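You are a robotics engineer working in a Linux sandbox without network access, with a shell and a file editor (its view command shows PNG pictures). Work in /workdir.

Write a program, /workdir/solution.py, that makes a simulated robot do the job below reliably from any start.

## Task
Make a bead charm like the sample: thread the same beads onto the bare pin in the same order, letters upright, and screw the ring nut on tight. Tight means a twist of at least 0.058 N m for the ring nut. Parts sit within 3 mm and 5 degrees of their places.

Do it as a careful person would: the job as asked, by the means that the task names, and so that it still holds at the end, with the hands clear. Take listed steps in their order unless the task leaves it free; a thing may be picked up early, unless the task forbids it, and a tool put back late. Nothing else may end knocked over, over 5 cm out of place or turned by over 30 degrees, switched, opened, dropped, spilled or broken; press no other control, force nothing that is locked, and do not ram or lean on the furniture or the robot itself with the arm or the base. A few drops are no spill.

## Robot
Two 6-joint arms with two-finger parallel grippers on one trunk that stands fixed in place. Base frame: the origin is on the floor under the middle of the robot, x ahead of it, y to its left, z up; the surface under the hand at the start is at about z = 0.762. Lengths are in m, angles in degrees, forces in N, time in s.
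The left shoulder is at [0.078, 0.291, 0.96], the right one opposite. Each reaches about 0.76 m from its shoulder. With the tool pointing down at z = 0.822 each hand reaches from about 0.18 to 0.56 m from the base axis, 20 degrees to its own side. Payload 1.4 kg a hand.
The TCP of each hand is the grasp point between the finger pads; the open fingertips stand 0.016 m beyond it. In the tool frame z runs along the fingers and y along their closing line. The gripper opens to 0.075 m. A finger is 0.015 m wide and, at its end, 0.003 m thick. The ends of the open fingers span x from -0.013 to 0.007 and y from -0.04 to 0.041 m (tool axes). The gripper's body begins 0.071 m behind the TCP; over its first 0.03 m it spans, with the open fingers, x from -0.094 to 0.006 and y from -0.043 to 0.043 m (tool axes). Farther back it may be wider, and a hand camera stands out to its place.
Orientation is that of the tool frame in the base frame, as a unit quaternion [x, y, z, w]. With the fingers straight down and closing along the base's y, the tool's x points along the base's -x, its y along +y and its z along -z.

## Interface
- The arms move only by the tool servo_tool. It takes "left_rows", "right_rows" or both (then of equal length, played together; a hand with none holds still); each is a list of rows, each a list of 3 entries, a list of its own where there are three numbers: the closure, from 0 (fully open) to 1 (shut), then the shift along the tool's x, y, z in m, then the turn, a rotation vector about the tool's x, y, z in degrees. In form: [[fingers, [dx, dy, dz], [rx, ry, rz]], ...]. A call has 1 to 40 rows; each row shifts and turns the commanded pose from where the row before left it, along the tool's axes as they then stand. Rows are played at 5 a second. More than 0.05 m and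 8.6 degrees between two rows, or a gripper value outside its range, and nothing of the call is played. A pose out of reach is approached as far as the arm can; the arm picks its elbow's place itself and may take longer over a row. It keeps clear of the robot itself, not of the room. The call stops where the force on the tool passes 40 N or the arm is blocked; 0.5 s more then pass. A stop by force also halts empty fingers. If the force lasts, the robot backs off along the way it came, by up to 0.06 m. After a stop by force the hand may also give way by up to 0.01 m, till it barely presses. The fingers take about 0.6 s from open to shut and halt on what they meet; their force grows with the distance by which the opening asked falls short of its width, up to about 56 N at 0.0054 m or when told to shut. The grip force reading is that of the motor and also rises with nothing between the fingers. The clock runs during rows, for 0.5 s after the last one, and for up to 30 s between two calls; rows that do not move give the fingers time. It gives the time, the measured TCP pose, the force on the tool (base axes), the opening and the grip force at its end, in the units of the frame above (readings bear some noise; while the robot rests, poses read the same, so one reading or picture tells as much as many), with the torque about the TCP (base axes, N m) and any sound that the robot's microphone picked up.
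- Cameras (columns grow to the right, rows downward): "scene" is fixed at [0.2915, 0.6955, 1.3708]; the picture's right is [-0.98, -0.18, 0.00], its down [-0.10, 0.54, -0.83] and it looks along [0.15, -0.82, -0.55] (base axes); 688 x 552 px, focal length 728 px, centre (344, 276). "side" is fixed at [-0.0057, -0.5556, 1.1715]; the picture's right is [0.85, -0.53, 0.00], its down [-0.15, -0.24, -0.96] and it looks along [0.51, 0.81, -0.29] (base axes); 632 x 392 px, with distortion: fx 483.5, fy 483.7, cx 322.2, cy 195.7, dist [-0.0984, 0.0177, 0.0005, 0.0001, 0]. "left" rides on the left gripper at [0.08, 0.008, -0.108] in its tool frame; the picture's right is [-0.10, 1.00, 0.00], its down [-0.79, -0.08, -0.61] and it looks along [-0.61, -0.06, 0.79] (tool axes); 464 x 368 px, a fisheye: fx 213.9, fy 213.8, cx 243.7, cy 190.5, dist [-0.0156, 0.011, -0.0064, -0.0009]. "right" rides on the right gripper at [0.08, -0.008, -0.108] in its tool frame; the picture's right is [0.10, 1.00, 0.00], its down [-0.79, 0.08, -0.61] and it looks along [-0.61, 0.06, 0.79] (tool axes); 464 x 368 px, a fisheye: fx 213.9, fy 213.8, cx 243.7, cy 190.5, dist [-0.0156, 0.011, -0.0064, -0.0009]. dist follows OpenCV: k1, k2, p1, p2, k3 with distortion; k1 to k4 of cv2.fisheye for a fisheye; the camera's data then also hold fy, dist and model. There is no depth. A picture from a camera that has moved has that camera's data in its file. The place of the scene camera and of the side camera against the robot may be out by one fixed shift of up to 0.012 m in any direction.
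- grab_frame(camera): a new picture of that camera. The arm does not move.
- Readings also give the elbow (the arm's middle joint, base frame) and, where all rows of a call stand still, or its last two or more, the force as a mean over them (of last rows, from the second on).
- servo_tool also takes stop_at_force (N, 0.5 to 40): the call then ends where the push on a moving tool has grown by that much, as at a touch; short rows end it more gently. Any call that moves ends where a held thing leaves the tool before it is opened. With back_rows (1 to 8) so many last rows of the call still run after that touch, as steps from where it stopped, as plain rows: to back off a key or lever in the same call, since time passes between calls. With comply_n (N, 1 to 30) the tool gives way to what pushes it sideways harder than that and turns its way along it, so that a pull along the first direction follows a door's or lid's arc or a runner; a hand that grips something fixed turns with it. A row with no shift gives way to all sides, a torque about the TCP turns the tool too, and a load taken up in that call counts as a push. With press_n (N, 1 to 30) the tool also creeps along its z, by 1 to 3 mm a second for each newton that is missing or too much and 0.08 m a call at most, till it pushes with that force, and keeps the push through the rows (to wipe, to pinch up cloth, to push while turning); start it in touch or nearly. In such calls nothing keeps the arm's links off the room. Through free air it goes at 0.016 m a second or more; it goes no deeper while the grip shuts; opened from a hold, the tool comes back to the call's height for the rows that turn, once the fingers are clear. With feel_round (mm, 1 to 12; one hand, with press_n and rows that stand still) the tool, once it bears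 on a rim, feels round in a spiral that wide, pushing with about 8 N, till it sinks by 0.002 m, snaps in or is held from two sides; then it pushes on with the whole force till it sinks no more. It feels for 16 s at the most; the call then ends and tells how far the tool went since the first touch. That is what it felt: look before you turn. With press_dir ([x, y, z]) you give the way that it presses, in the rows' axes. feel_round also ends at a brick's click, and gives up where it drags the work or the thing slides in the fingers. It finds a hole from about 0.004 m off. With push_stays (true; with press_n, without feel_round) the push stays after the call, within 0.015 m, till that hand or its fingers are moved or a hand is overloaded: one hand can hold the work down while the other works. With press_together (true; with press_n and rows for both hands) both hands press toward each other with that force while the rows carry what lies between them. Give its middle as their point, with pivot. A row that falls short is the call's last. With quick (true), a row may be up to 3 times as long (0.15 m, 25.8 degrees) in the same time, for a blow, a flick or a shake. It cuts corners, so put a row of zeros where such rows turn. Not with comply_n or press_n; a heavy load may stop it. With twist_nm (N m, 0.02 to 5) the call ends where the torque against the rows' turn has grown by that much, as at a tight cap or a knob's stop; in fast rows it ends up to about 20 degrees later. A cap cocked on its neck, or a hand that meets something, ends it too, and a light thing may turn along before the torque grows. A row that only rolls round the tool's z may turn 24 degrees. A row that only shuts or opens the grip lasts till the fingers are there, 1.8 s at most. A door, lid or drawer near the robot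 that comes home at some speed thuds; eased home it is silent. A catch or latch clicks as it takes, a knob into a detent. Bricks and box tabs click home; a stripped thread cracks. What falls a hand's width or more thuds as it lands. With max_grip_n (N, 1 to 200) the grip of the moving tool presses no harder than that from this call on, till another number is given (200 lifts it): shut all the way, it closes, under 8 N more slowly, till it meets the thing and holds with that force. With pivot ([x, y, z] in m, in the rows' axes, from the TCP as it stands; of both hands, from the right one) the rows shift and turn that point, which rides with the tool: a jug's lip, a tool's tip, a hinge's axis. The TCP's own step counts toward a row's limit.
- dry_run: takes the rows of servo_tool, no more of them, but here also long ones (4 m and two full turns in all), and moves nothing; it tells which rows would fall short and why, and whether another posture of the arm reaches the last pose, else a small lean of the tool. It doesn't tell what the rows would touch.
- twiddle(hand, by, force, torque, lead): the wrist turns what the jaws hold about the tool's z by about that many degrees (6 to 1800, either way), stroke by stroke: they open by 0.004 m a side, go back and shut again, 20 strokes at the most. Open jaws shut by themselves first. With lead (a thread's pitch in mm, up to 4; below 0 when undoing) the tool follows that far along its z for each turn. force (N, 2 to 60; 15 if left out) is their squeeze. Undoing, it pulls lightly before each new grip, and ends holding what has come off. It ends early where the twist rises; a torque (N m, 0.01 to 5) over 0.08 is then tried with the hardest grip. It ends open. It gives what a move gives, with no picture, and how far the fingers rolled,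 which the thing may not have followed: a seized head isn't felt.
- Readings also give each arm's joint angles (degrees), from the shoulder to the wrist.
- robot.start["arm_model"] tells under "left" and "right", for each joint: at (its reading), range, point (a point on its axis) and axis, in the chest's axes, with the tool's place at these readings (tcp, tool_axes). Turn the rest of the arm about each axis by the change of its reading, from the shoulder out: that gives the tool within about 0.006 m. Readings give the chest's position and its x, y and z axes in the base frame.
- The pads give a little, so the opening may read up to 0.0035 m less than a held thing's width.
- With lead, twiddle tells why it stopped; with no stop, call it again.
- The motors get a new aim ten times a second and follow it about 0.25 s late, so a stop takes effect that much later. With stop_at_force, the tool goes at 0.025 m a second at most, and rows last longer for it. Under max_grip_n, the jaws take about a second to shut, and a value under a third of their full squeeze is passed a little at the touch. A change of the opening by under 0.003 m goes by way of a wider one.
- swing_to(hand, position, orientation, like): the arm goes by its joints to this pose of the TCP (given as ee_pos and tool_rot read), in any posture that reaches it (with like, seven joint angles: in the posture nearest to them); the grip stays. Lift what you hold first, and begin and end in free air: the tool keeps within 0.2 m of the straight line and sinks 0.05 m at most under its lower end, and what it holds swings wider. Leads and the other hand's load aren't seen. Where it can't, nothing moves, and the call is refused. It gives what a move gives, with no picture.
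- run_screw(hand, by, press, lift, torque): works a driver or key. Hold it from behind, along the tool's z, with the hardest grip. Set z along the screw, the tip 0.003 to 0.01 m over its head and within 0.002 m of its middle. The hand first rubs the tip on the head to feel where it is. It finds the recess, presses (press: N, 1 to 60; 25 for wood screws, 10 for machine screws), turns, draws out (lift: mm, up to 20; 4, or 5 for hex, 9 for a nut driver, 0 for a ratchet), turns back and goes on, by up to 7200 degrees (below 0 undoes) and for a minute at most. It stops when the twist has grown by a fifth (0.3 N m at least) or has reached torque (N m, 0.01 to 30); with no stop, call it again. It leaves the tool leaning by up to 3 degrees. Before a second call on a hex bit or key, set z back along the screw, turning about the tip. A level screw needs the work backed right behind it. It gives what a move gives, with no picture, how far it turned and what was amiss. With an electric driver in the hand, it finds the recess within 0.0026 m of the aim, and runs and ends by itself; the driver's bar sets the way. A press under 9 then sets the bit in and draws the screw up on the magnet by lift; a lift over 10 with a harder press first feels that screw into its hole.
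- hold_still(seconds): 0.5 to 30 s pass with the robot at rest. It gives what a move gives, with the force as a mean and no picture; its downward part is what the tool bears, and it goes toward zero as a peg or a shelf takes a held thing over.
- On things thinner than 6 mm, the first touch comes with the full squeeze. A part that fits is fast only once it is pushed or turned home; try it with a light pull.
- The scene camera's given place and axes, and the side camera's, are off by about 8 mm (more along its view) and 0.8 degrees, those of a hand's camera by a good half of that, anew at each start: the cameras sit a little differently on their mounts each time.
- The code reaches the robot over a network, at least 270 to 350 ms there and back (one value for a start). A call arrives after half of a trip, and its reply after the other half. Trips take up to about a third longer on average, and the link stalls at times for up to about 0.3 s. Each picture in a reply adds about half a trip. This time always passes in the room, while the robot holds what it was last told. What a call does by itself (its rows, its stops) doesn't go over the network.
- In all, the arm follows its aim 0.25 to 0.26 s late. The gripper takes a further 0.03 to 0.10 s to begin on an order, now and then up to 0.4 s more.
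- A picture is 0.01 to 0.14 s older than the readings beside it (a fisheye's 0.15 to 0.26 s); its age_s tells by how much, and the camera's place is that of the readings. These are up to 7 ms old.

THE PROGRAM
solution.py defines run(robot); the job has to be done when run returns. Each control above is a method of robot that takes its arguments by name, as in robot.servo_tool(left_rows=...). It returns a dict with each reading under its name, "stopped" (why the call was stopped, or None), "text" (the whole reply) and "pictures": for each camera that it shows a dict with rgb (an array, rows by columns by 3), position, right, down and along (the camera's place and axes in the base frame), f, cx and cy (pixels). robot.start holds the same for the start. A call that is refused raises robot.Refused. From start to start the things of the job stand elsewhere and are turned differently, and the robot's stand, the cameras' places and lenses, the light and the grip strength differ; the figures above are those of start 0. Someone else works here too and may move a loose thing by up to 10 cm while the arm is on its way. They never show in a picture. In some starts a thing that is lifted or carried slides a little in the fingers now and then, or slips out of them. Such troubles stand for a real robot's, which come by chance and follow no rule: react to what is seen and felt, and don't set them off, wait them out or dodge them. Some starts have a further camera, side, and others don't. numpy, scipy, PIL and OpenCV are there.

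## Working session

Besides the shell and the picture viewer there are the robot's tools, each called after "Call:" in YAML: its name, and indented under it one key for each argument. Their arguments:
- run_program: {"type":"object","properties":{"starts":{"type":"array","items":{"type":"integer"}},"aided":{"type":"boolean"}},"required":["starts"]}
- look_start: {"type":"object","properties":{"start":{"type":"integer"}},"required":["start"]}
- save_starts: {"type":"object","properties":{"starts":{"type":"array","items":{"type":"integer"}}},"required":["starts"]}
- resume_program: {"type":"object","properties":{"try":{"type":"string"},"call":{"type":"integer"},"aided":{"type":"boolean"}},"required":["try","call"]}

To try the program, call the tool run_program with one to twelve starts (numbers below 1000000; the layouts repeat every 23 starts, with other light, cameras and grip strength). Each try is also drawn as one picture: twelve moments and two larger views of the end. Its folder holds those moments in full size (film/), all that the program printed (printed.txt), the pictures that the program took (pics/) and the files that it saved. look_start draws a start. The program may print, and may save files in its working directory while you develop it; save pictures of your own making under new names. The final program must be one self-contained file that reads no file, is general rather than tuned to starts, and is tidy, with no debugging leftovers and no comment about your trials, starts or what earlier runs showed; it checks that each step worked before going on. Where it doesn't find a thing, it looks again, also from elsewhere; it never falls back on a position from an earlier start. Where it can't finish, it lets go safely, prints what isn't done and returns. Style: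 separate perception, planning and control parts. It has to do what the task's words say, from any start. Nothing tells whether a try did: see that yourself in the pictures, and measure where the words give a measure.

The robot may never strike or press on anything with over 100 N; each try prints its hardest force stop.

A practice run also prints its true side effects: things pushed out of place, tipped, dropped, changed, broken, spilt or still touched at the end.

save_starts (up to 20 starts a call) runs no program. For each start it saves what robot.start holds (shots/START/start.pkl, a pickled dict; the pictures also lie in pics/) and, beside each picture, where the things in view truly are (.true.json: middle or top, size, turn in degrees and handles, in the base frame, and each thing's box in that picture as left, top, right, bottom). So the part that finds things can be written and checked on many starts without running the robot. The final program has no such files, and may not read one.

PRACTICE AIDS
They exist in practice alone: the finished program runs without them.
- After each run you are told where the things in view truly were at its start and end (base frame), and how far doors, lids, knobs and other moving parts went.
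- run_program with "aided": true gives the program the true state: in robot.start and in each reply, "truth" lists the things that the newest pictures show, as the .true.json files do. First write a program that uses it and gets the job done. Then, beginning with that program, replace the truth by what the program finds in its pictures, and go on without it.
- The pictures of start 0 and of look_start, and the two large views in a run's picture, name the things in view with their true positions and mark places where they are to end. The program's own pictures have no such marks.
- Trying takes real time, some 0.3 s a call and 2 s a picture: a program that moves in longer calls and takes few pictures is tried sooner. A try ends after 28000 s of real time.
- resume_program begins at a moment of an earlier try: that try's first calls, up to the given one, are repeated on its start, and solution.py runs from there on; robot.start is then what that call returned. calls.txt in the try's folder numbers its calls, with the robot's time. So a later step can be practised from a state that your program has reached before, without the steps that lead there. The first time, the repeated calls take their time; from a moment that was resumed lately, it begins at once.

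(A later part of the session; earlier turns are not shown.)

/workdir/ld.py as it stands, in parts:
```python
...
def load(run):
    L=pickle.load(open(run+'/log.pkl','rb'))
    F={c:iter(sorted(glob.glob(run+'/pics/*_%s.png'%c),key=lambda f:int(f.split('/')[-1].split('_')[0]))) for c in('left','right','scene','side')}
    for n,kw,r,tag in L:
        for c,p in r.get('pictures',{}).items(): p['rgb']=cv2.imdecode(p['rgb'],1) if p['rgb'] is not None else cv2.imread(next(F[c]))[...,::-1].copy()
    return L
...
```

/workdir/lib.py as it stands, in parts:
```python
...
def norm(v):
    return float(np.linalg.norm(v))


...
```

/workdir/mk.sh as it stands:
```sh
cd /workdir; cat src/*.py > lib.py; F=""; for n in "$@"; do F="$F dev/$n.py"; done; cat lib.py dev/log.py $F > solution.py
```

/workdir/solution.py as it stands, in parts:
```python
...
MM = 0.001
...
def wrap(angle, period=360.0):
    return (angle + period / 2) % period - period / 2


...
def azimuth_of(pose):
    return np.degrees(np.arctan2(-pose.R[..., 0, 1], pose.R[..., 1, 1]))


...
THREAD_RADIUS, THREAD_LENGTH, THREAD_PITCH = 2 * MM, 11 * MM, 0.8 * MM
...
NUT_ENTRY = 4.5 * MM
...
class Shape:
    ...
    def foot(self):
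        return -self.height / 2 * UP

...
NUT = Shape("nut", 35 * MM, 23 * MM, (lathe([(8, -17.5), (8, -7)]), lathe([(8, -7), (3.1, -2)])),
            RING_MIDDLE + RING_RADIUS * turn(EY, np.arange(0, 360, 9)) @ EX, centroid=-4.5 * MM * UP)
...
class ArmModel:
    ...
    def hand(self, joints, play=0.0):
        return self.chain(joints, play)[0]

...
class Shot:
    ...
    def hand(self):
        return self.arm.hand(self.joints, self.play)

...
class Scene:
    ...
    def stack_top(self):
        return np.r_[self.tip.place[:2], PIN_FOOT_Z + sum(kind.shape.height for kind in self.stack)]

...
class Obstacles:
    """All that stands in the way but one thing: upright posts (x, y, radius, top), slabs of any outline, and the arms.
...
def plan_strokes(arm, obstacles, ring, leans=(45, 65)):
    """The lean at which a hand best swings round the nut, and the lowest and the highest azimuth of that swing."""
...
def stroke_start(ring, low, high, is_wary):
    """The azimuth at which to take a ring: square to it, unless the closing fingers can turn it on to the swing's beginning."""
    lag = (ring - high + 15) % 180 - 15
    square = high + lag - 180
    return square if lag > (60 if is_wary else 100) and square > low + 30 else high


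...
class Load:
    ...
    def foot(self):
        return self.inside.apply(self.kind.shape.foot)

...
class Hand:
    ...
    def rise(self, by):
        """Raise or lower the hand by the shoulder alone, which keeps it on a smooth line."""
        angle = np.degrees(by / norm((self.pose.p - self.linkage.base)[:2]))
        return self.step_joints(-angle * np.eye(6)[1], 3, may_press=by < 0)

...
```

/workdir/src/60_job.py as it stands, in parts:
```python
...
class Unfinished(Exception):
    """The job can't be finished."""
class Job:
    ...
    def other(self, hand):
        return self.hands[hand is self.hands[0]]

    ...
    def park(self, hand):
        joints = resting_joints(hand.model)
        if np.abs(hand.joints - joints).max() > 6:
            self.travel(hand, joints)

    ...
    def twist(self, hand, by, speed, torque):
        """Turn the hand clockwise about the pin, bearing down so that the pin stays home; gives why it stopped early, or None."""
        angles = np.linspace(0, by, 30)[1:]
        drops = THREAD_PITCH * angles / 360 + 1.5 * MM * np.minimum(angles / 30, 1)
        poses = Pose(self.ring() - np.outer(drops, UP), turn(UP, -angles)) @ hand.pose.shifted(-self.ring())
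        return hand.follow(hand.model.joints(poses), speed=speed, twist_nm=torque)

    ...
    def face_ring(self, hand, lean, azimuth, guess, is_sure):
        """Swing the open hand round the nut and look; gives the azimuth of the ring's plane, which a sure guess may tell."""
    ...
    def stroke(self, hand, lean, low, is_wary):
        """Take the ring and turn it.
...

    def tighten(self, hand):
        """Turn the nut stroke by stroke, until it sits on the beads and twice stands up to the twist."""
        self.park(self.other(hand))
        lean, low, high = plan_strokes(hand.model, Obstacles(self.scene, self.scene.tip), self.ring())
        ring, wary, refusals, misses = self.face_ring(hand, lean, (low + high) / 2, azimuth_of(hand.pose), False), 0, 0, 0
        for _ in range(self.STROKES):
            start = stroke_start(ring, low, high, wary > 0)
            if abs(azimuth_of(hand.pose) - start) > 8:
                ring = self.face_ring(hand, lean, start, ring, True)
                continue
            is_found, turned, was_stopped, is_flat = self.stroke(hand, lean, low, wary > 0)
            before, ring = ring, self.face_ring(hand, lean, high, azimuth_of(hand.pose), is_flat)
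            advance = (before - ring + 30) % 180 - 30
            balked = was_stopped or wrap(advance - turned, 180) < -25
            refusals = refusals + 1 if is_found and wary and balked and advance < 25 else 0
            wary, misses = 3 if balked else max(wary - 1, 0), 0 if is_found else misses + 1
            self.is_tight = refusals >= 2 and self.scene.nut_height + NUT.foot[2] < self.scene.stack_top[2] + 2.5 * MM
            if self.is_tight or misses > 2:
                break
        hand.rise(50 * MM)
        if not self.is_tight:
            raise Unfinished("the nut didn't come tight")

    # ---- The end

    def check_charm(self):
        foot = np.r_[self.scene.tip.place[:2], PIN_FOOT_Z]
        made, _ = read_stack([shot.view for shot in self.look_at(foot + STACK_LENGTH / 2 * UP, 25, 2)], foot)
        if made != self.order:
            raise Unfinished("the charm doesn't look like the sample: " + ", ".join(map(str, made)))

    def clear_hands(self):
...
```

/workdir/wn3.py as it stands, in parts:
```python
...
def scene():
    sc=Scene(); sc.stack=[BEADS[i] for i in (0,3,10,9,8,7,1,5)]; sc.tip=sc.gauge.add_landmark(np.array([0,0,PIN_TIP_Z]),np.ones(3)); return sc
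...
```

```bash
cd /workdir; cat ed.py; grep -n "THREAD_PITCH =\|THREAD_LENGTH =\|THREAD_PITCH,\|THREAD_LENGTH," src/*.py; cp -r src src_v6; cp solution.py sol_v6.py
python3 - <<'EOF'
p='src/60_job.py'; s=open(p).read()
old=s[s.index('    def tighten(self, hand):'):s.index('    # ---- The end')]
new='''    def nut_is_down(self, screwed):
        """Whether the nut is seen on the beads or, having turned by so many degrees, has run too far to be cross-threaded."""
        gap = self.scene.nut_height + NUT.foot[2] - self.scene.stack_top[2]
        return min(gap, NUT_ENTRY - THREAD_PITCH * screwed / 360) < 2.5 * MM

    def tighten(self, hand):
        """Turn the nut stroke by stroke, until it sits on the beads and twice stands up to the twist."""
        self.park(self.other(hand))
        lean, low, high = plan_strokes(hand.model, Obstacles(self.scene, self.scene.tip), self.ring())
        ring = self.face_ring(hand, lean, (low + high) / 2, azimuth_of(hand.pose), False)
        screwed = wary = refusals = misses = 0
        for _ in range(self.STROKES):
            start = stroke_start(ring, low, high, wary > 0)
            if abs(azimuth_of(hand.pose) - start) > 8:
                ring = self.face_ring(hand, lean, start, ring, True)
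                continue
            is_found, turned, was_stopped, is_flat = self.stroke(hand, lean, low, wary > 0)
            before, ring = ring, self.face_ring(hand, lean, high, azimuth_of(hand.pose), is_flat)
            advance = (before - ring + 30) % 180 - 30
            balked = was_stopped or wrap(advance - turned, 180) < -25
            screwed += turned * is_flat
            refusals = refusals + 1 if is_found and wary and balked and advance < 25 else 0
            wary, misses = 3 if balked else max(wary - 1, 0), 0 if is_found else misses + 1
            self.is_tight = refusals >= 2 and self.nut_is_down(screwed)
            if self.is_tight or misses > 2 or refusals > 5:
                break
        hand.rise(50 * MM)
        if not self.is_tight:
            raise Unfinished("the nut didn't come tight")

'''
open(p,'w').write(s.replace(old,new))
EOF
for d in runs/034_start*; do echo -n "$d "; grep "^  twist" $d/notes.txt | tail -n +2 | awk '{if($8>2&&$8<5.8&&NF<12)s+=$3} END{print s, s*0.8/360}'; done; cat dev/log.py | head -40
```

```text
def _p(path): return path if '/' in path else '/workdir/src/'+path+('' if path.endswith('.py') else '.py')
def sub(path, a, b, n=1):
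    path=_p(path); s=open(path).read(); assert s.count(a)>=1, (path,a); open(path,'w').write(s.replace(a,b) if n==0 else s.replace(a,b,n))
def between(path, a, b, new):
    path=_p(path); s=open(path).read(); i=s.index(a); j=s.index(b,i) if b else len(s); open(path,'w').write(s[:i]+new+s[j:])
src/10_known.py:14:THREAD_RADIUS, THREAD_LENGTH, THREAD_PITCH = 2 * MM, 11 * MM, 0.8 * MM
runs/034_start1001 2026 4.50222
runs/034_start1002 1300 2.88889
runs/034_start1019 1919 4.26444
runs/034_start1024 1715 3.81111
runs/034_start1032 1649 3.66444
runs/034_start1048 1355 3.01111
runs/034_start1056 1319 2.93111
runs/034_start1060 1716 3.81333
runs/034_start1080 1539 3.42
runs/034_start1092 1518 3.37333
runs/034_start1095 1496 3.32444
runs/034_start37 1478 3.28444


import pickle as _pickle
np.set_printoptions(precision=4, suppress=True, linewidth=170)
CAP = 1300
class Tap:
    """records every call"""
    def __init__(s, robot):
        s._r = robot; s.start = robot.start; s.Refused = robot.Refused; s.log = [('start', {}, robot.start, '')]; s.tag = ''
        s.truth = {t['name']: t for t in robot.start.get('truth', [])}
    def __getattr__(s, name):
        f = getattr(s._r, name)
        def call(**kw):
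            if len(s.log) > CAP: raise RuntimeError('call cap')
            r = f(**kw); s.log.append((name, kw, _lean(r), s.tag))
            for t in r.get('truth', []) or []: s.truth[t['name']] = t
            return r
        return call
    def save(s):
        _pickle.dump([(n, kw, _lean(r), tag) for n, kw, r, tag in s.log], open('log.pkl', 'wb'))
def _lean(r): return dict(r, pictures={c: dict(p, rgb=None) for c, p in r.get('pictures', {}).items()})
```

View /workdir/runs/036_start2023/film.png

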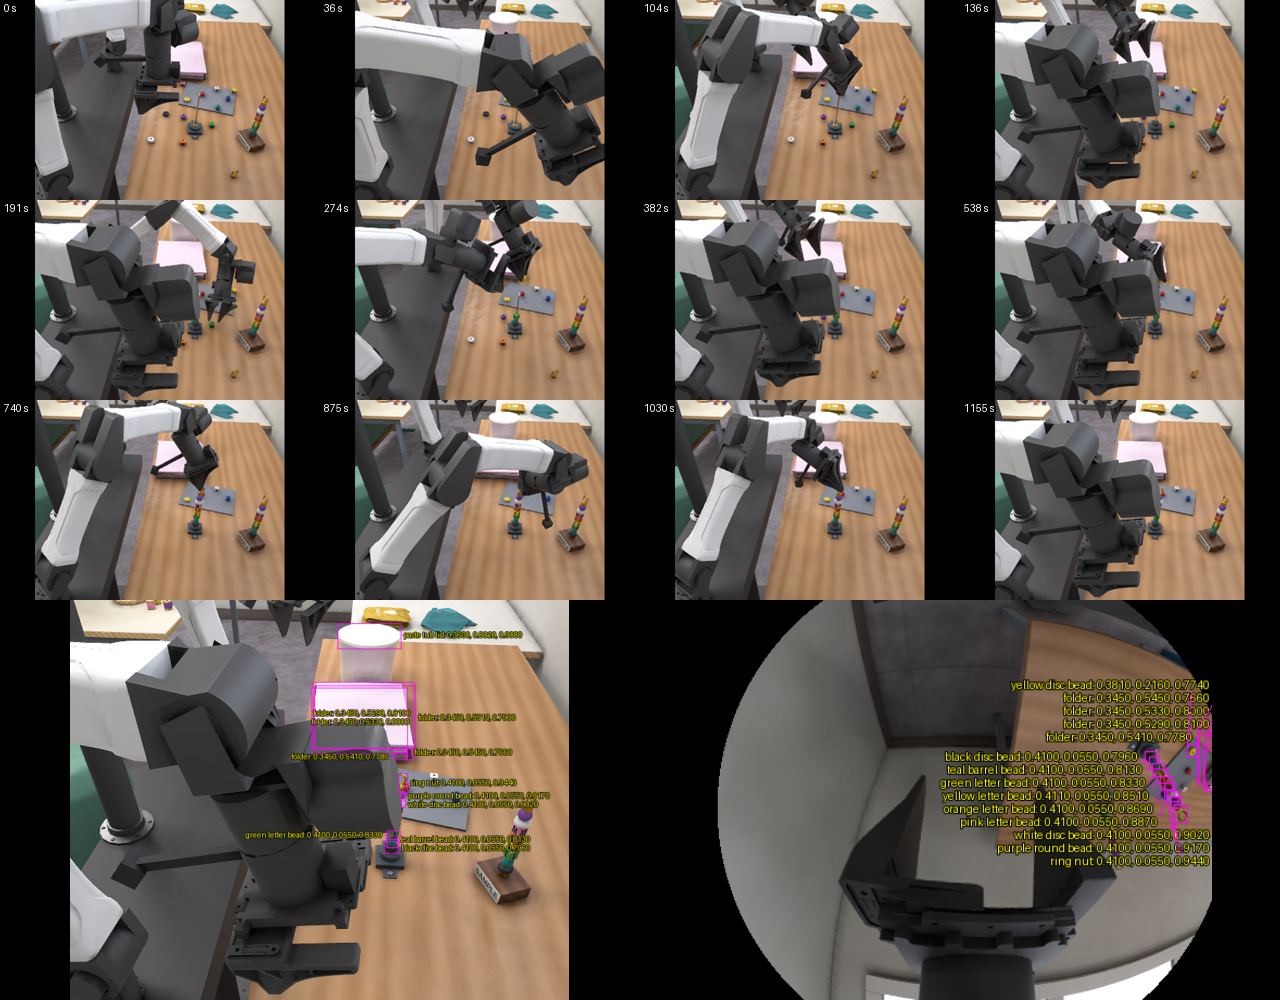

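```bash
cd /workdir; sh mk.sh trace; python3 -c "import ast;ast.parse(open('solution.py').read())"
```

```text
(no output)
```

Call:
run_program:
  starts: [2018,2023,2004,2002,2012,2014,2022]
  aided: true

```text
start 2018: the program ran to its end; ended at 1541 s after 799 calls; force stops 0; side effects: none; picture: runs/037_start2018/film.png
truly, at the start (base frame, m): black disc bead middle [0.384, -0.028, 0.768], turned -117.0 degrees; teal barrel bead middle [0.52, -0.085, 0.773], turned 14.0 degrees; green letter bead middle [0.364, -0.166, 0.771], turned -142.0 degrees; yellow letter bead middle [0.366, -0.078, 0.771], turned -82.0 degrees; orange letter bead middle [0.697, -0.034, 0.771], turned -156.0 degrees; pink letter bead middle [0.332, -0.064, 0.771], turned 87.0 degrees; white disc bead middle [0.514, 0.079, 0.774], turned -127.0 degrees; purple round bead middle [0.413, -0.11, 0.771], turned 140.0 degrees; ring nut middle [0.516, -0.133, 0.779], turned 172.0 degrees; yellow disc bead middle [0.353, 0.075, 0.774], turned -90.0 degrees; red round bead middle [0.408, 0.13, 0.777], turned -91.0 degrees; charm pin middle [0.46, -0.045, 0.855], turned -90.0 degrees; bead board middle [0.435, 0.13, 0.765], turned -90.0 degrees; white letter bead middle [0.463, 0.185, 0.777], turned -82.0 degrees; blue barrel bead middle [0.518, 0.13, 0.779], turned -99.0 degrees; folder middle [0.395, 0.429, 0.81], turned -88.0 degrees
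truly, at the end (base frame, m): black disc bead middle [0.459, -0.045, 0.796], turned -134.0 degrees; teal barrel bead middle [0.46, -0.045, 0.813], turned -8.0 degrees; green letter bead middle [0.46, -0.045, 0.833], turned -103.0 degrees; yellow letter bead middle [0.46, -0.045, 0.851], turned -153.0 degrees; orange letter bead middle [0.46, -0.045, 0.869], turned -156.0 degrees; pink letter bead middle [0.46, -0.045, 0.887], turned 133.0 degrees; white disc bead middle [0.46, -0.045, 0.902], turned -139.0 degrees; purple round bead middle [0.46, -0.045, 0.917], turned 95.0 degrees; ring nut middle [0.46, -0.045, 0.944], turned 142.0 degrees; folder middle [0.395, 0.429, 0.81], turned -88.0 degrees; folder middle [0.395, 0.433, 0.8], turned -93.0 degrees; folder middle [0.395, 0.451, 0.79], turned -85.0 degrees; folder middle [0.395, 0.441, 0.778], turned -92.0 degrees; paste tub lid middle [0.41, 0.702, 0.908], turned -90.0 degrees; folder middle [0.395, 0.445, 0.766], turned -87.0 degrees; paste tub middle [0.41, 0.702, 0.836], turned -90.0 degrees
The charm is made and its nut is tight.

start 2023: the program ran to its end; ended at 1118 s after 600 calls; force stops 0; side effects: none; picture: runs/037_start2023/film.png
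truly, at the start (base frame, m): black disc bead middle [0.298, 0.126, 0.768], turned -56.0 degrees; teal barrel bead middle [0.505, 0.171, 0.779], turned 59.0 degrees; green letter bead middle [0.474, 0.077, 0.771], turned 92.0 degrees; yellow letter bead middle [0.59, 0.289, 0.777], turned 130.0 degrees; orange letter bead middle [0.366, -0.017, 0.771], turned -178.0 degrees; pink letter bead middle [0.363, 0.333, 0.771], turned 79.0 degrees; white disc bead middle [0.254, -0.014, 0.768], turned -54.0 degrees; purple round bead middle [0.368, 0.111, 0.771], turned 58.0 degrees; ring nut middle [0.524, -0.135, 0.779], turned 16.0 degrees; folder middle [0.345, 0.529, 0.81], turned -88.0 degrees; folder middle [0.345, 0.533, 0.8], turned -93.0 degrees; folder middle [0.345, 0.551, 0.79], turned -85.0 degrees; folder middle [0.345, 0.541, 0.778], turned -92.0 degrees; folder middle [0.345, 0.545, 0.766], turned -87.0 degrees; charm pin middle [0.41, 0.055, 0.855], turned -90.0 degrees; paste tub lid middle [0.36, 0.802, 0.908], turned -90.0 degrees
truly, at the end (base frame, m): black disc bead middle [0.41, 0.054, 0.796], turned -64.0 degrees; teal barrel bead middle [0.41, 0.055, 0.813], turned -19.0 degrees; green letter bead middle [0.41, 0.055, 0.833], turned 116.0 degrees; yellow letter bead middle [0.41, 0.055, 0.851], turned 27.0 degrees; orange letter bead middle [0.41, 0.055, 0.869], turned 112.0 degrees; pink letter bead middle [0.41, 0.055, 0.887], turned -52.0 degrees; white disc bead middle [0.41, 0.055, 0.902], turned -42.0 degrees; purple round bead middle [0.41, 0.055, 0.917], turned 50.0 degrees; ring nut middle [0.41, 0.055, 0.944], turned -10.0 degrees; folder middle [0.345, 0.529, 0.81], turned -88.0 degrees; folder middle [0.345, 0.533, 0.8],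 turned -93.0 degrees; folder middle [0.345, 0.551, 0.79], turned -85.0 degrees; folder middle [0.345, 0.541, 0.778], turned -92.0 degrees; folder middle [0.345, 0.545, 0.766], turned -87.0 degrees; paste tub lid middle [0.36, 0.802, 0.908], turned -90.0 degrees; yellow disc bead middle [0.382, 0.217, 0.774], turned -103.0 degrees
The charm is made and its nut is tight.

start 2004: the program ran to its end; ended at 1124 s after 569 calls; force stops 0; side effects: none; picture: runs/037_start2004/film.png
truly, at the start (base frame, m): black disc bead middle [0.327, 0.079, 0.774], turned -55.0 degrees; teal barrel bead middle [0.38, -0.108, 0.773], turned 91.0 degrees; green letter bead middle [0.604, -0.001, 0.771], turned -140.0 degrees; yellow letter bead middle [0.302, 0.011, 0.771], turned 67.0 degrees; orange letter bead middle [0.509, -0.06, 0.771], turned -158.0 degrees; pink letter bead middle [0.558, -0.079, 0.771], turned -24.0 degrees; white disc bead middle [0.473, -0.193, 0.768], turned -59.0 degrees; purple round bead middle [0.3, 0.177, 0.771], turned -9.0 degrees; ring nut middle [0.37, -0.19, 0.779], turned -27.0 degrees; yellow disc bead middle [0.353, 0.025, 0.774], turned -90.0 degrees; charm pin middle [0.46, -0.095, 0.855], turned -90.0 degrees; red round bead middle [0.408, 0.08, 0.777], turned -91.0 degrees; bead board middle [0.435, 0.08, 0.765], turned -90.0 degrees; white letter bead middle [0.463, 0.135, 0.777], turned -82.0 degrees; blue barrel bead middle [0.518, 0.08, 0.779], turned -99.0 degrees; sample charm middle [0.541, -0.3, 0.866], turned -60.0 degrees
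truly, at the end (base frame, m): black disc bead middle [0.46, -0.096, 0.796], turned -118.0 degrees; teal barrel bead middle [0.46, -0.095, 0.813], turned 49.0 degrees; green letter bead middle [0.46, -0.095, 0.833], turned -151.0 degrees; yellow letter bead middle [0.46, -0.095, 0.851], turned -79.0 degrees; orange letter bead middle [0.46, -0.095, 0.869], turned -158.0 degrees; pink letter bead middle [0.46, -0.095, 0.887], turned -82.0 degrees; white disc bead middle [0.46, -0.095, 0.902], turned -62.0 degrees; purple round bead middle [0.46, -0.095, 0.917], turned -96.0 degrees; ring nut middle [0.46, -0.095, 0.944], turned -37.0 degrees; folder middle [0.395, 0.379, 0.81], turned -88.0 degrees; paste tub lid middle [0.41, 0.652, 0.908], turned -90.0 degrees; folder middle [0.395, 0.383, 0.8], turned -93.0 degrees; folder middle [0.395, 0.401, 0.79], turned -85.0 degrees; folder middle [0.395, 0.391, 0.778], turned -92.0 degrees; folder middle [0.395, 0.395, 0.766], turned -87.0 degrees; paste tub middle [0.41, 0.652, 0.836], turned -90.0 degrees
The charm is made and its nut is tight.

start 2002: the program ran to its end; ended at 1099 s after 596 calls; force stops 0; side effects: none; picture: runs/037_start2002/film.png
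truly, at the start (base frame, m): black disc bead middle [0.512, 0.041, 0.768], turned 96.0 degrees; teal barrel bead middle [0.583, 0.231, 0.773], turned -29.0 degrees; green letter bead middle [0.454, -0.039, 0.771], turned -69.0 degrees; yellow letter bead middle [0.33, 0.013, 0.771], turned 52.0 degrees; orange letter bead middle [0.297, 0.075, 0.771], turned 165.0 degrees; pink letter bead middle [0.506, -0.01, 0.771], turned 25.0 degrees; white disc bead middle [0.395, 0.025, 0.768], turned -116.0 degrees; purple round bead middle [0.701, 0.202, 0.771], turned 47.0 degrees; ring nut middle [0.407, 0.081, 0.779], turned 147.0 degrees; yellow disc bead middle [0.353, 0.175, 0.774], turned -90.0 degrees; red round bead middle [0.408, 0.23, 0.777], turned -91.0 degrees; charm pin middle [0.46, 0.055, 0.855], turned -90.0 degrees; bead board middle [0.435, 0.23, 0.765], turned -90.0 degrees; white letter bead middle [0.463, 0.285, 0.777], turned -82.0 degrees; blue barrel bead middle [0.518, 0.23, 0.779], turned -99.0 degrees; folder middle [0.395, 0.529, 0.81], turned -88.0 degrees
truly, at the end (base frame, m): black disc bead middle [0.46, 0.055, 0.796], turned 93.0 degrees; teal barrel bead middle [0.46, 0.055, 0.813], turned -55.0 degrees; green letter bead middle [0.46, 0.055, 0.833], turned -59.0 degrees; yellow letter bead middle [0.46, 0.055, 0.851], turned 39.0 degrees; orange letter bead middle [0.46, 0.055, 0.869], turned 130.0 degrees; pink letter bead middle [0.46, 0.055, 0.887], turned 32.0 degrees; white disc bead middle [0.46, 0.055, 0.902], turned -115.0 degrees; purple round bead middle [0.46, 0.055, 0.917], turned 28.0 degrees; ring nut middle [0.46, 0.055, 0.944], turned 78.0 degrees; folder middle [0.395, 0.529, 0.81], turned -88.0 degrees;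 folder middle [0.395, 0.533, 0.8], turned -93.0 degrees; folder middle [0.395, 0.551, 0.79], turned -85.0 degrees; folder middle [0.395, 0.541, 0.778], turned -92.0 degrees; folder middle [0.395, 0.545, 0.766], turned -87.0 degrees; red round bead middle [0.408, 0.23, 0.777], turned -91.0 degrees; white letter bead middle [0.463, 0.285, 0.777], turned -82.0 degrees
The charm is made and its nut is tight.

start 2012: the program ran to its end; ended at 1116 s after 644 calls; force stops 0; side effects: none; picture: runs/037_start2012/film.png
truly, at the start (base frame, m): black disc bead middle [0.405, 0.173, 0.774], turned 149.0 degrees; teal barrel bead middle [0.343, 0.232, 0.773], turned -159.0 degrees; green letter bead middle [0.346, 0.159, 0.771], turned -73.0 degrees; yellow letter bead middle [0.458, 0.222, 0.775], turned 130.0 degrees; orange letter bead middle [0.618, 0.062, 0.771], turned 70.0 degrees; pink letter bead middle [0.601, 0.237, 0.771], turned -69.0 degrees; white disc bead middle [0.42, -0.163, 0.768], turned 116.0 degrees; purple round bead middle [0.406, -0.088, 0.771], turned 26.0 degrees; ring nut middle [0.414, -0.219, 0.779], turned -128.0 degrees; folder middle [0.445, 0.429, 0.81], turned -88.0 degrees; folder middle [0.445, 0.433, 0.8], turned -93.0 degrees; folder middle [0.445, 0.451, 0.79], turned -85.0 degrees; folder middle [0.445, 0.441, 0.778], turned -92.0 degrees; folder middle [0.445, 0.445, 0.766], turned -87.0 degrees; paste tub lid middle [0.46, 0.702, 0.908], turned -90.0 degrees; paste tub middle [0.46, 0.702, 0.836], turned -90.0 degrees
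truly, at the end (base frame, m): black disc bead middle [0.51, -0.045, 0.796], turned 92.0 degrees; teal barrel bead middle [0.51, -0.045, 0.813], turned 68.0 degrees; green letter bead middle [0.51, -0.046, 0.833], turned 177.0 degrees; yellow letter bead middle [0.51, -0.046, 0.851], turned 16.0 degrees; orange letter bead middle [0.51, -0.045, 0.869], turned 18.0 degrees; pink letter bead middle [0.51, -0.045, 0.887], turned -171.0 degrees; white disc bead middle [0.51, -0.045, 0.902], turned 107.0 degrees; purple round bead middle [0.51, -0.045, 0.917], turned -13.0 degrees; ring nut middle [0.51, -0.045, 0.944], turned 148.0 degrees; folder middle [0.445, 0.429, 0.81], turned -88.0 degrees; folder middle [0.445, 0.433, 0.8], turned -93.0 degrees; folder middle [0.445, 0.451, 0.79], turned -85.0 degrees; folder middle [0.445, 0.441, 0.778], turned -92.0 degrees; folder middle [0.445, 0.445, 0.766], turned -87.0 degrees; paste tub lid middle [0.46, 0.702, 0.908], turned -90.0 degrees; paste tub middle [0.46, 0.702, 0.836], turned -90.0 degrees
The charm is made and its nut is tight.

start 2014: the program ran to its end; ended at 1133 s after 582 calls; force stops 0; side effects: none; picture: runs/037_start2014/film.png
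truly, at the start (base frame, m): black disc bead middle [0.47, -0.152, 0.768], turned 2.0 degrees; teal barrel bead middle [0.311, 0.251, 0.773], turned 19.0 degrees; green letter bead middle [0.386, -0.094, 0.771], turned 139.0 degrees; yellow letter bead middle [0.532, 0.177, 0.777], turned -2.0 degrees; orange letter bead middle [0.542, 0.044, 0.774], turned 72.0 degrees; pink letter bead middle [0.546, -0.197, 0.771], turned 163.0 degrees; white disc bead middle [0.571, 0.134, 0.768], turned -77.0 degrees; purple round bead middle [0.526, -0.015, 0.771], turned 98.0 degrees; ring nut middle [0.39, -0.026, 0.779], turned 147.0 degrees; folder middle [0.395, 0.429, 0.81], turned -88.0 degrees; folder middle [0.395, 0.433, 0.8], turned -93.0 degrees; folder middle [0.395, 0.451, 0.79], turned -85.0 degrees; folder middle [0.395, 0.441, 0.778], turned -92.0 degrees; folder middle [0.395, 0.445, 0.766], turned -87.0 degrees; charm pin middle [0.46, -0.045, 0.855], turned -90.0 degrees; paste tub lid middle [0.41, 0.702, 0.908], turned -90.0 degrees
truly, at the end (base frame, m): black disc bead middle [0.46, -0.045, 0.796], turned 8.0 degrees; teal barrel bead middle [0.46, -0.045, 0.813], turned -37.0 degrees; green letter bead middle [0.46, -0.045, 0.833], turned 80.0 degrees; yellow letter bead middle [0.459, -0.045, 0.851], turned -53.0 degrees; orange letter bead middle [0.46, -0.045, 0.869], turned 46.0 degrees; pink letter bead middle [0.46, -0.045, 0.887], turned -154.0 degrees; white disc bead middle [0.46, -0.045, 0.902], turned -114.0 degrees; purple round bead middle [0.46, -0.045, 0.917], turned 113.0 degrees; ring nut middle [0.46, -0.045, 0.944], turned 95.0 degrees; folder middle [0.395, 0.429, 0.81], turned -88.0 degrees; folder middle [0.395, 0.433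, 0.8], turned -93.0 degrees; folder middle [0.395, 0.451, 0.79], turned -85.0 degrees; folder middle [0.395, 0.441, 0.778], turned -92.0 degrees; folder middle [0.395, 0.445, 0.766], turned -87.0 degrees; paste tub lid middle [0.41, 0.702, 0.908], turned -90.0 degrees; charm pin middle [0.46, -0.045, 0.855], turned -91.0 degrees
The charm is made and its nut is tight.

start 2022: the program ran to its end; ended at 1297 s after 786 calls; force stops 0; side effects: none; picture: runs/037_start2022/film.png
truly, at the start (base frame, m): black disc bead middle [0.35, -0.11, 0.768], turned -25.0 degrees; teal barrel bead middle [0.42, 0.006, 0.773], turned 10.0 degrees; green letter bead middle [0.683, 0.28, 0.771], turned -109.0 degrees; yellow letter bead middle [0.351, 0.18, 0.771], turned -44.0 degrees; orange letter bead middle [0.498, -0.131, 0.771], turned -37.0 degrees; pink letter bead middle [0.404, -0.061, 0.771], turned -104.0 degrees; white disc bead middle [0.43, -0.151, 0.768], turned 43.0 degrees; purple round bead middle [0.415, 0.179, 0.777], turned -105.0 degrees; ring nut middle [0.667, 0.176, 0.779], turned -25.0 degrees; yellow disc bead middle [0.416, 0.119, 0.774], turned -97.0 degrees; red round bead middle [0.477, 0.167, 0.777], turned -98.0 degrees; bead board middle [0.504, 0.163, 0.765], turned -97.0 degrees; charm pin middle [0.51, 0.005, 0.855], turned -90.0 degrees; white letter bead middle [0.539, 0.214, 0.777], turned -89.0 degrees; blue barrel bead middle [0.586, 0.153, 0.779], turned -106.0 degrees; folder middle [0.445, 0.479, 0.81], turned -88.0 degrees
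truly, at the end (base frame, m): black disc bead middle [0.51, 0.005, 0.796], turned -59.0 degrees; teal barrel bead middle [0.51, 0.005, 0.813], turned -35.0 degrees; green letter bead middle [0.509, 0.005, 0.833], turned -154.0 degrees; yellow letter bead middle [0.509, 0.005, 0.851], turned 176.0 degrees; orange letter bead middle [0.509, 0.005, 0.869], turned -94.0 degrees; pink letter bead middle [0.509, 0.005, 0.887], turned 177.0 degrees; white disc bead middle [0.509, 0.005, 0.902], turned 28.0 degrees; purple round bead middle [0.509, 0.005, 0.917], turned -177.0 degrees; ring nut middle [0.51, 0.005, 0.944], turned -79.0 degrees; folder middle [0.445, 0.479, 0.81], turned -88.0 degrees; folder middle [0.445, 0.483, 0.8], turned -93.0 degrees; folder middle [0.445, 0.501, 0.79], turned -85.0 degrees; folder middle [0.445, 0.491, 0.778], turned -92.0 degrees; folder middle [0.445, 0.495, 0.766], turned -87.0 degrees; paste tub lid middle [0.46, 0.752, 0.908], turned -90.0 degrees; sample charm middle [0.592, -0.11, 0.866], turned -81.0 degrees
The charm is made and its nut is tight.
```

```bash
cd /workdir; for d in runs/037_start*; do echo -n "$d  "; grep "^  ring" $d/notes.txt | awk '{for(i=1;i<=NF;i++) if($i=="z"){z=$(i+1); t=$(i+2)}; if(NR==2){z0=z;t0=t}; n++} END{print n, "first",z0,t0,"last",z,t}'; done; grep "ring\|twist" runs/037_start2018/notes.txt | tail -24 | cut -c1-150
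```

```text
runs/037_start2002  16 first 949.38 949.00 last 944.93 944.00
runs/037_start2004  16 first 949.15 949.00 last 947.11 944.00
runs/037_start2012  16 first 948.92 949.00 last 944.44 944.00
runs/037_start2014  17 first 949.17 949.00 last 944.80 944.00
runs/037_start2018  16 first 949.13 949.00 last 946.82 944.00
runs/037_start2022  18 first 949.43 949.00 last 944.77 944.00
runs/037_start2023  16 first 949.11 949.00 last 944.50 944.00
  twist by 154 end -43 op 3.70 3.70 F 13.70 
  ring az 110 guess 136+-0 ring 136 / 138 z 948.76 948.00 B 0.80
  twist by 153 end -44 op 3.50 3.50 F 13.40 
  ring az 110 guess 136+-0 ring 136 / 138 z 948.52 947.00 B 0.78
  twist by 154 end -44 op 3.90 3.90 F 13.90 
  ring az 110 guess 136+-0 ring 136 / 137 z 948.22 947.00 B 0.78
  twist by 153 end -44 op 3.50 3.50 F 14.00 
  ring az 110 guess 136+-0 ring 136 / 138 z 948.07 946.00 B 0.79
  twist by 154 end -44 op 3.90 3.90 F 12.50 
  ring az 110 guess 136+-0 ring 136 / 138 z 948.08 946.00 B 0.79
  twist by 154 end -43 op 3.40 3.80 F 14.40 
  ring az 110 guess 137+-0 ring 137 / 138 z 947.84 946.00 B 0.77
  twist by 153 end -44 op 3.90 3.90 F 13.90 
  ring az 110 guess 136+-0 ring 136 / 138 z 947.45 945.00 B 0.76
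  twist by 154 end -43 op 13.50 3.70 F 16.80 
  ring az 110 guess 136+-0 ring 136 / 138 z 947.30 945.00 B 0.79
  twist by 153 end -44 op 3.60 3.60 F 13.80 
  ring az 110 guess 136+-0 ring 136 / 138 z 946.96 944.00 B 0.75
  twist by 154 end -23 op 3.50 3.50 F 14.20 d): the torque grew by the amount asked; t
  ring az 110 guess 157+-0 ring 157 / 161 z 947.02 944.00 B 0.82
  twist by 40 end 71 op 16.30 19.80 F 15.00 
  ring az 110 guess 70+-90 ring 146 / 147 z 947.01 944.00 B 0.78
  twist by 40 end 74 op 12.90 6.80 F 0.00 d): the held thing left the tool; the comm
  ring az 110 guess 74+-90 ring 138 / 142 z 946.82 944.00 B 0.69
```

```bash
cd /workdir; cat ld.py; cat > st.py <<'EOF'
import sys,glob,numpy as np,pickle
for d in sorted(glob.glob(sys.argv[1])):
    L=pickle.load(open(d+'/log.pkl','rb'))
    rows=[]
    for i,(n,kw,r,tag) in enumerate(L):
        if n!='servo_tool': continue
        side='left' if 'left_rows' in kw else 'right'
        f=np.array(r[side+'_contact_force']); rows.append((np.linalg.norm(f),i,tag,f.round(0),(r['stopped'] or '')[:50]))
    rows.sort(key=lambda x:-x[0])
    print(d)
    for x in rows[:4]: print('   %.0f'%x[0],*x[1:])
EOF
python3 st.py 'runs/037_start*'; python3 st.py 'runs/034_start*' | grep -A1 runs | grep -v "^--"
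```

```text
import glob,pickle,cv2,numpy as np
def load(run):
    L=pickle.load(open(run+'/log.pkl','rb'))
    F={c:iter(sorted(glob.glob(run+'/pics/*_%s.png'%c),key=lambda f:int(f.split('/')[-1].split('_')[0]))) for c in('left','right','scene','side')}
    for n,kw,r,tag in L:
        for c,p in r.get('pictures',{}).items(): p['rgb']=cv2.imdecode(p['rgb'],1) if p['rgb'] is not None else cv2.imread(next(F[c]))[...,::-1].copy()
    return L
import glob
from lib import *
np.set_printoptions(precision=2,suppress=True,linewidth=170)
RUNS=sorted(glob.glob('runs/005_*')+glob.glob('runs/006_*'),key=lambda r:int(r.split('start')[1]))
def raw(run):
    "start reply, [(side, picture, last reply, tag, truth)]"
    L=load(run); last=L[0][2]; out=[]; T={t['name']:t for t in last.get('truth',[])}
    for n,kw,r,tag in L[1:]:
        if 'left_ee_pos' in r: last=r
        for t in r.get('truth',[]) or []: T[t['name']]=t
        for c,p in r.get('pictures',{}).items(): out.append((c,p,last,tag,dict(T)))
    return L[0][2],out
import lib as _lib
_View=_lib.View
class View(_View):
    def __init__(s,p,o,t=None): super().__init__(p,o,table_colour(p) if t is None else t)
runs/037_start2002
   15 407 pick/approach [-15.   2.  -0.] 
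   13 527 tighten [-7. 10. -3.] 
   13 415 pick [-13.   2.   2.] 
   13 537 tighten/face_ring [-7. 10. -4.] 
runs/037_start2004
   14 258  [-10.   8.  -5.] 
   13 112 pick [12. -5. -3.] 
   13 114 pick [-12.   5.   2.] 
   12 110 pick [11. -4. -2.] 
runs/037_start2012
   15 329  [-11.   8.  -6.] 
   13 562 tighten [-13.  -0.  -3.] 
   13 379 thread/line_up [-9.  8. -4.] 
   13 610 tighten [12. -0.  1.] 
runs/037_start2014
   13 555 tighten [  4. -12.   1.] 
   13 515 tighten/face_ring [-4. 12. -2.] 
   12 567 tighten/face_ring [-4. 12. -2.] 
   12 334 pick/approach [-10.   6.   0.] 
runs/037_start2018
   15 396 pick [13.  7. -3.] 
   15 249 pick/approach [-13.  -6.   0.] 
   15 405 pick [13.  7. -1.] 
   15 333 pick/approach [-14.  -6.  -0.] 
runs/037_start2022
   14 127 drop_bead [-10.  -8.  -5.] 
   13 360 drop_bead [-11.  -6.  -5.] 
   13 761 tighten [-7. 11. -2.] 
   13 562 thread/line_up [11.  7.  2.] 
runs/037_start2023
   13 577 tighten [-13.  -2.  -2.] 
   13 492 tighten [-12.  -4.  -2.] 
   13 549 tighten [-12.  -2.  -3.] 
   12 539 tighten [ -2. -12.   0.] 
runs/034_start1001
   14 416 pick [14. -3. -2.] 
runs/034_start1002
   15 29 survey/look_at [-14.  -0.  -5.] 
runs/034_start1019
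   15 226  [ -8. -11.  -5.] 
runs/034_start1024
   12 506 tighten/face_ring [-8.  8. -4.] 
runs/034_start1032
   13 485  [-9.  8. -5.] 
runs/034_start1048
   13 306 pick/approach [12. -5. -1.] 
runs/034_start1056
   17 375 pick [-7. -3. 16.] 
runs/034_start1060
   16 367 pick [15. -5. -3.] 
runs/034_start1080
   13 525 tighten/face_ring [-12.  -3.  -3.] 
runs/034_start1092
   13 110 drop_bead [-9.  8. -5.] 
runs/034_start1095
   14 804 drop_bead [-10.   8.  -5.] 
runs/034_start37
   13 342 drop_bead [-10.   7.  -5.] 
```

```bash
cd /workdir; awk '$2>740' runs/036_start2023/calls.txt | awk '{printf "%s:%.0f%s ", $1,$2-t,($4=="grab_frame"?"G":($4=="servo_tool"?"":$4)); t=$2} /grab/{printf "\n"}' | cut -c1-200 | tail -32; ls runs/036_start2023/pics | grep png | sort -n | tail -24 | tr '\n' ' '; grep -h "twist" runs/03[47]_start*/notes.txt | awk 'NF>11' | sed 's/.*F [0-9.]* //' | sort | uniq -c
```

```text
498:740 499:2 500:4 501:0G 
502:5 503:0G 
504:2 505:1 506:1 507:4 508:13 509:2 510:5 511:0G 
512:2 513:1 514:4 515:14 516:2 517:5 518:0G 
519:2 520:1 521:1 522:1 523:4 524:12 525:2 526:5 527:0G 
528:2 529:4 530:14 531:3 532:6 533:0G 
534:2 535:1 536:1 537:4 538:13 539:3 540:6 541:0G 
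542:2 543:1 544:1 545:1 546:1 547:4 548:15 549:2 550:5 551:0G 
552:2 553:4 554:14 555:2 556:5 557:0G 
558:2 559:4 560:13 561:2 562:5 563:0G 
564:2 565:4 566:14 567:3 568:5 569:0G 
570:2 571:4 572:13 573:3 574:5 575:0G 
576:2 577:4 578:15 579:2 580:5 581:0G 
582:2 583:4 584:12 585:2 586:5 587:0G 
588:2 589:3 590:11 591:2 592:2 593:0G 
594:3 595:3 596:11 597:2 598:2 599:0G 
600:3 601:5 602:0G 
603:4 604:4 605:0G 
606:5 
531_right.png 532_left.png 537_right.png 538_left.png 540_right.png 541_left.png 547_right.png 549_right.png 558_right.png 565_right.png 575_right.png 581_right.png 590_right.png 601_right.png 607_right.png 614_right.png 620_right.png 627_right.png 633_right.png 640_right.png 646_right.png 652_right.png 655_right.png 659_left.png       2 ): the held thing left the tool; the comma
      9 ): the torque grew by the amount asked; th
      5 : the torque grew by the amount asked; the
      1 d): the held thing left the tool; the comm
     10 d): the torque grew by the amount asked; t
```

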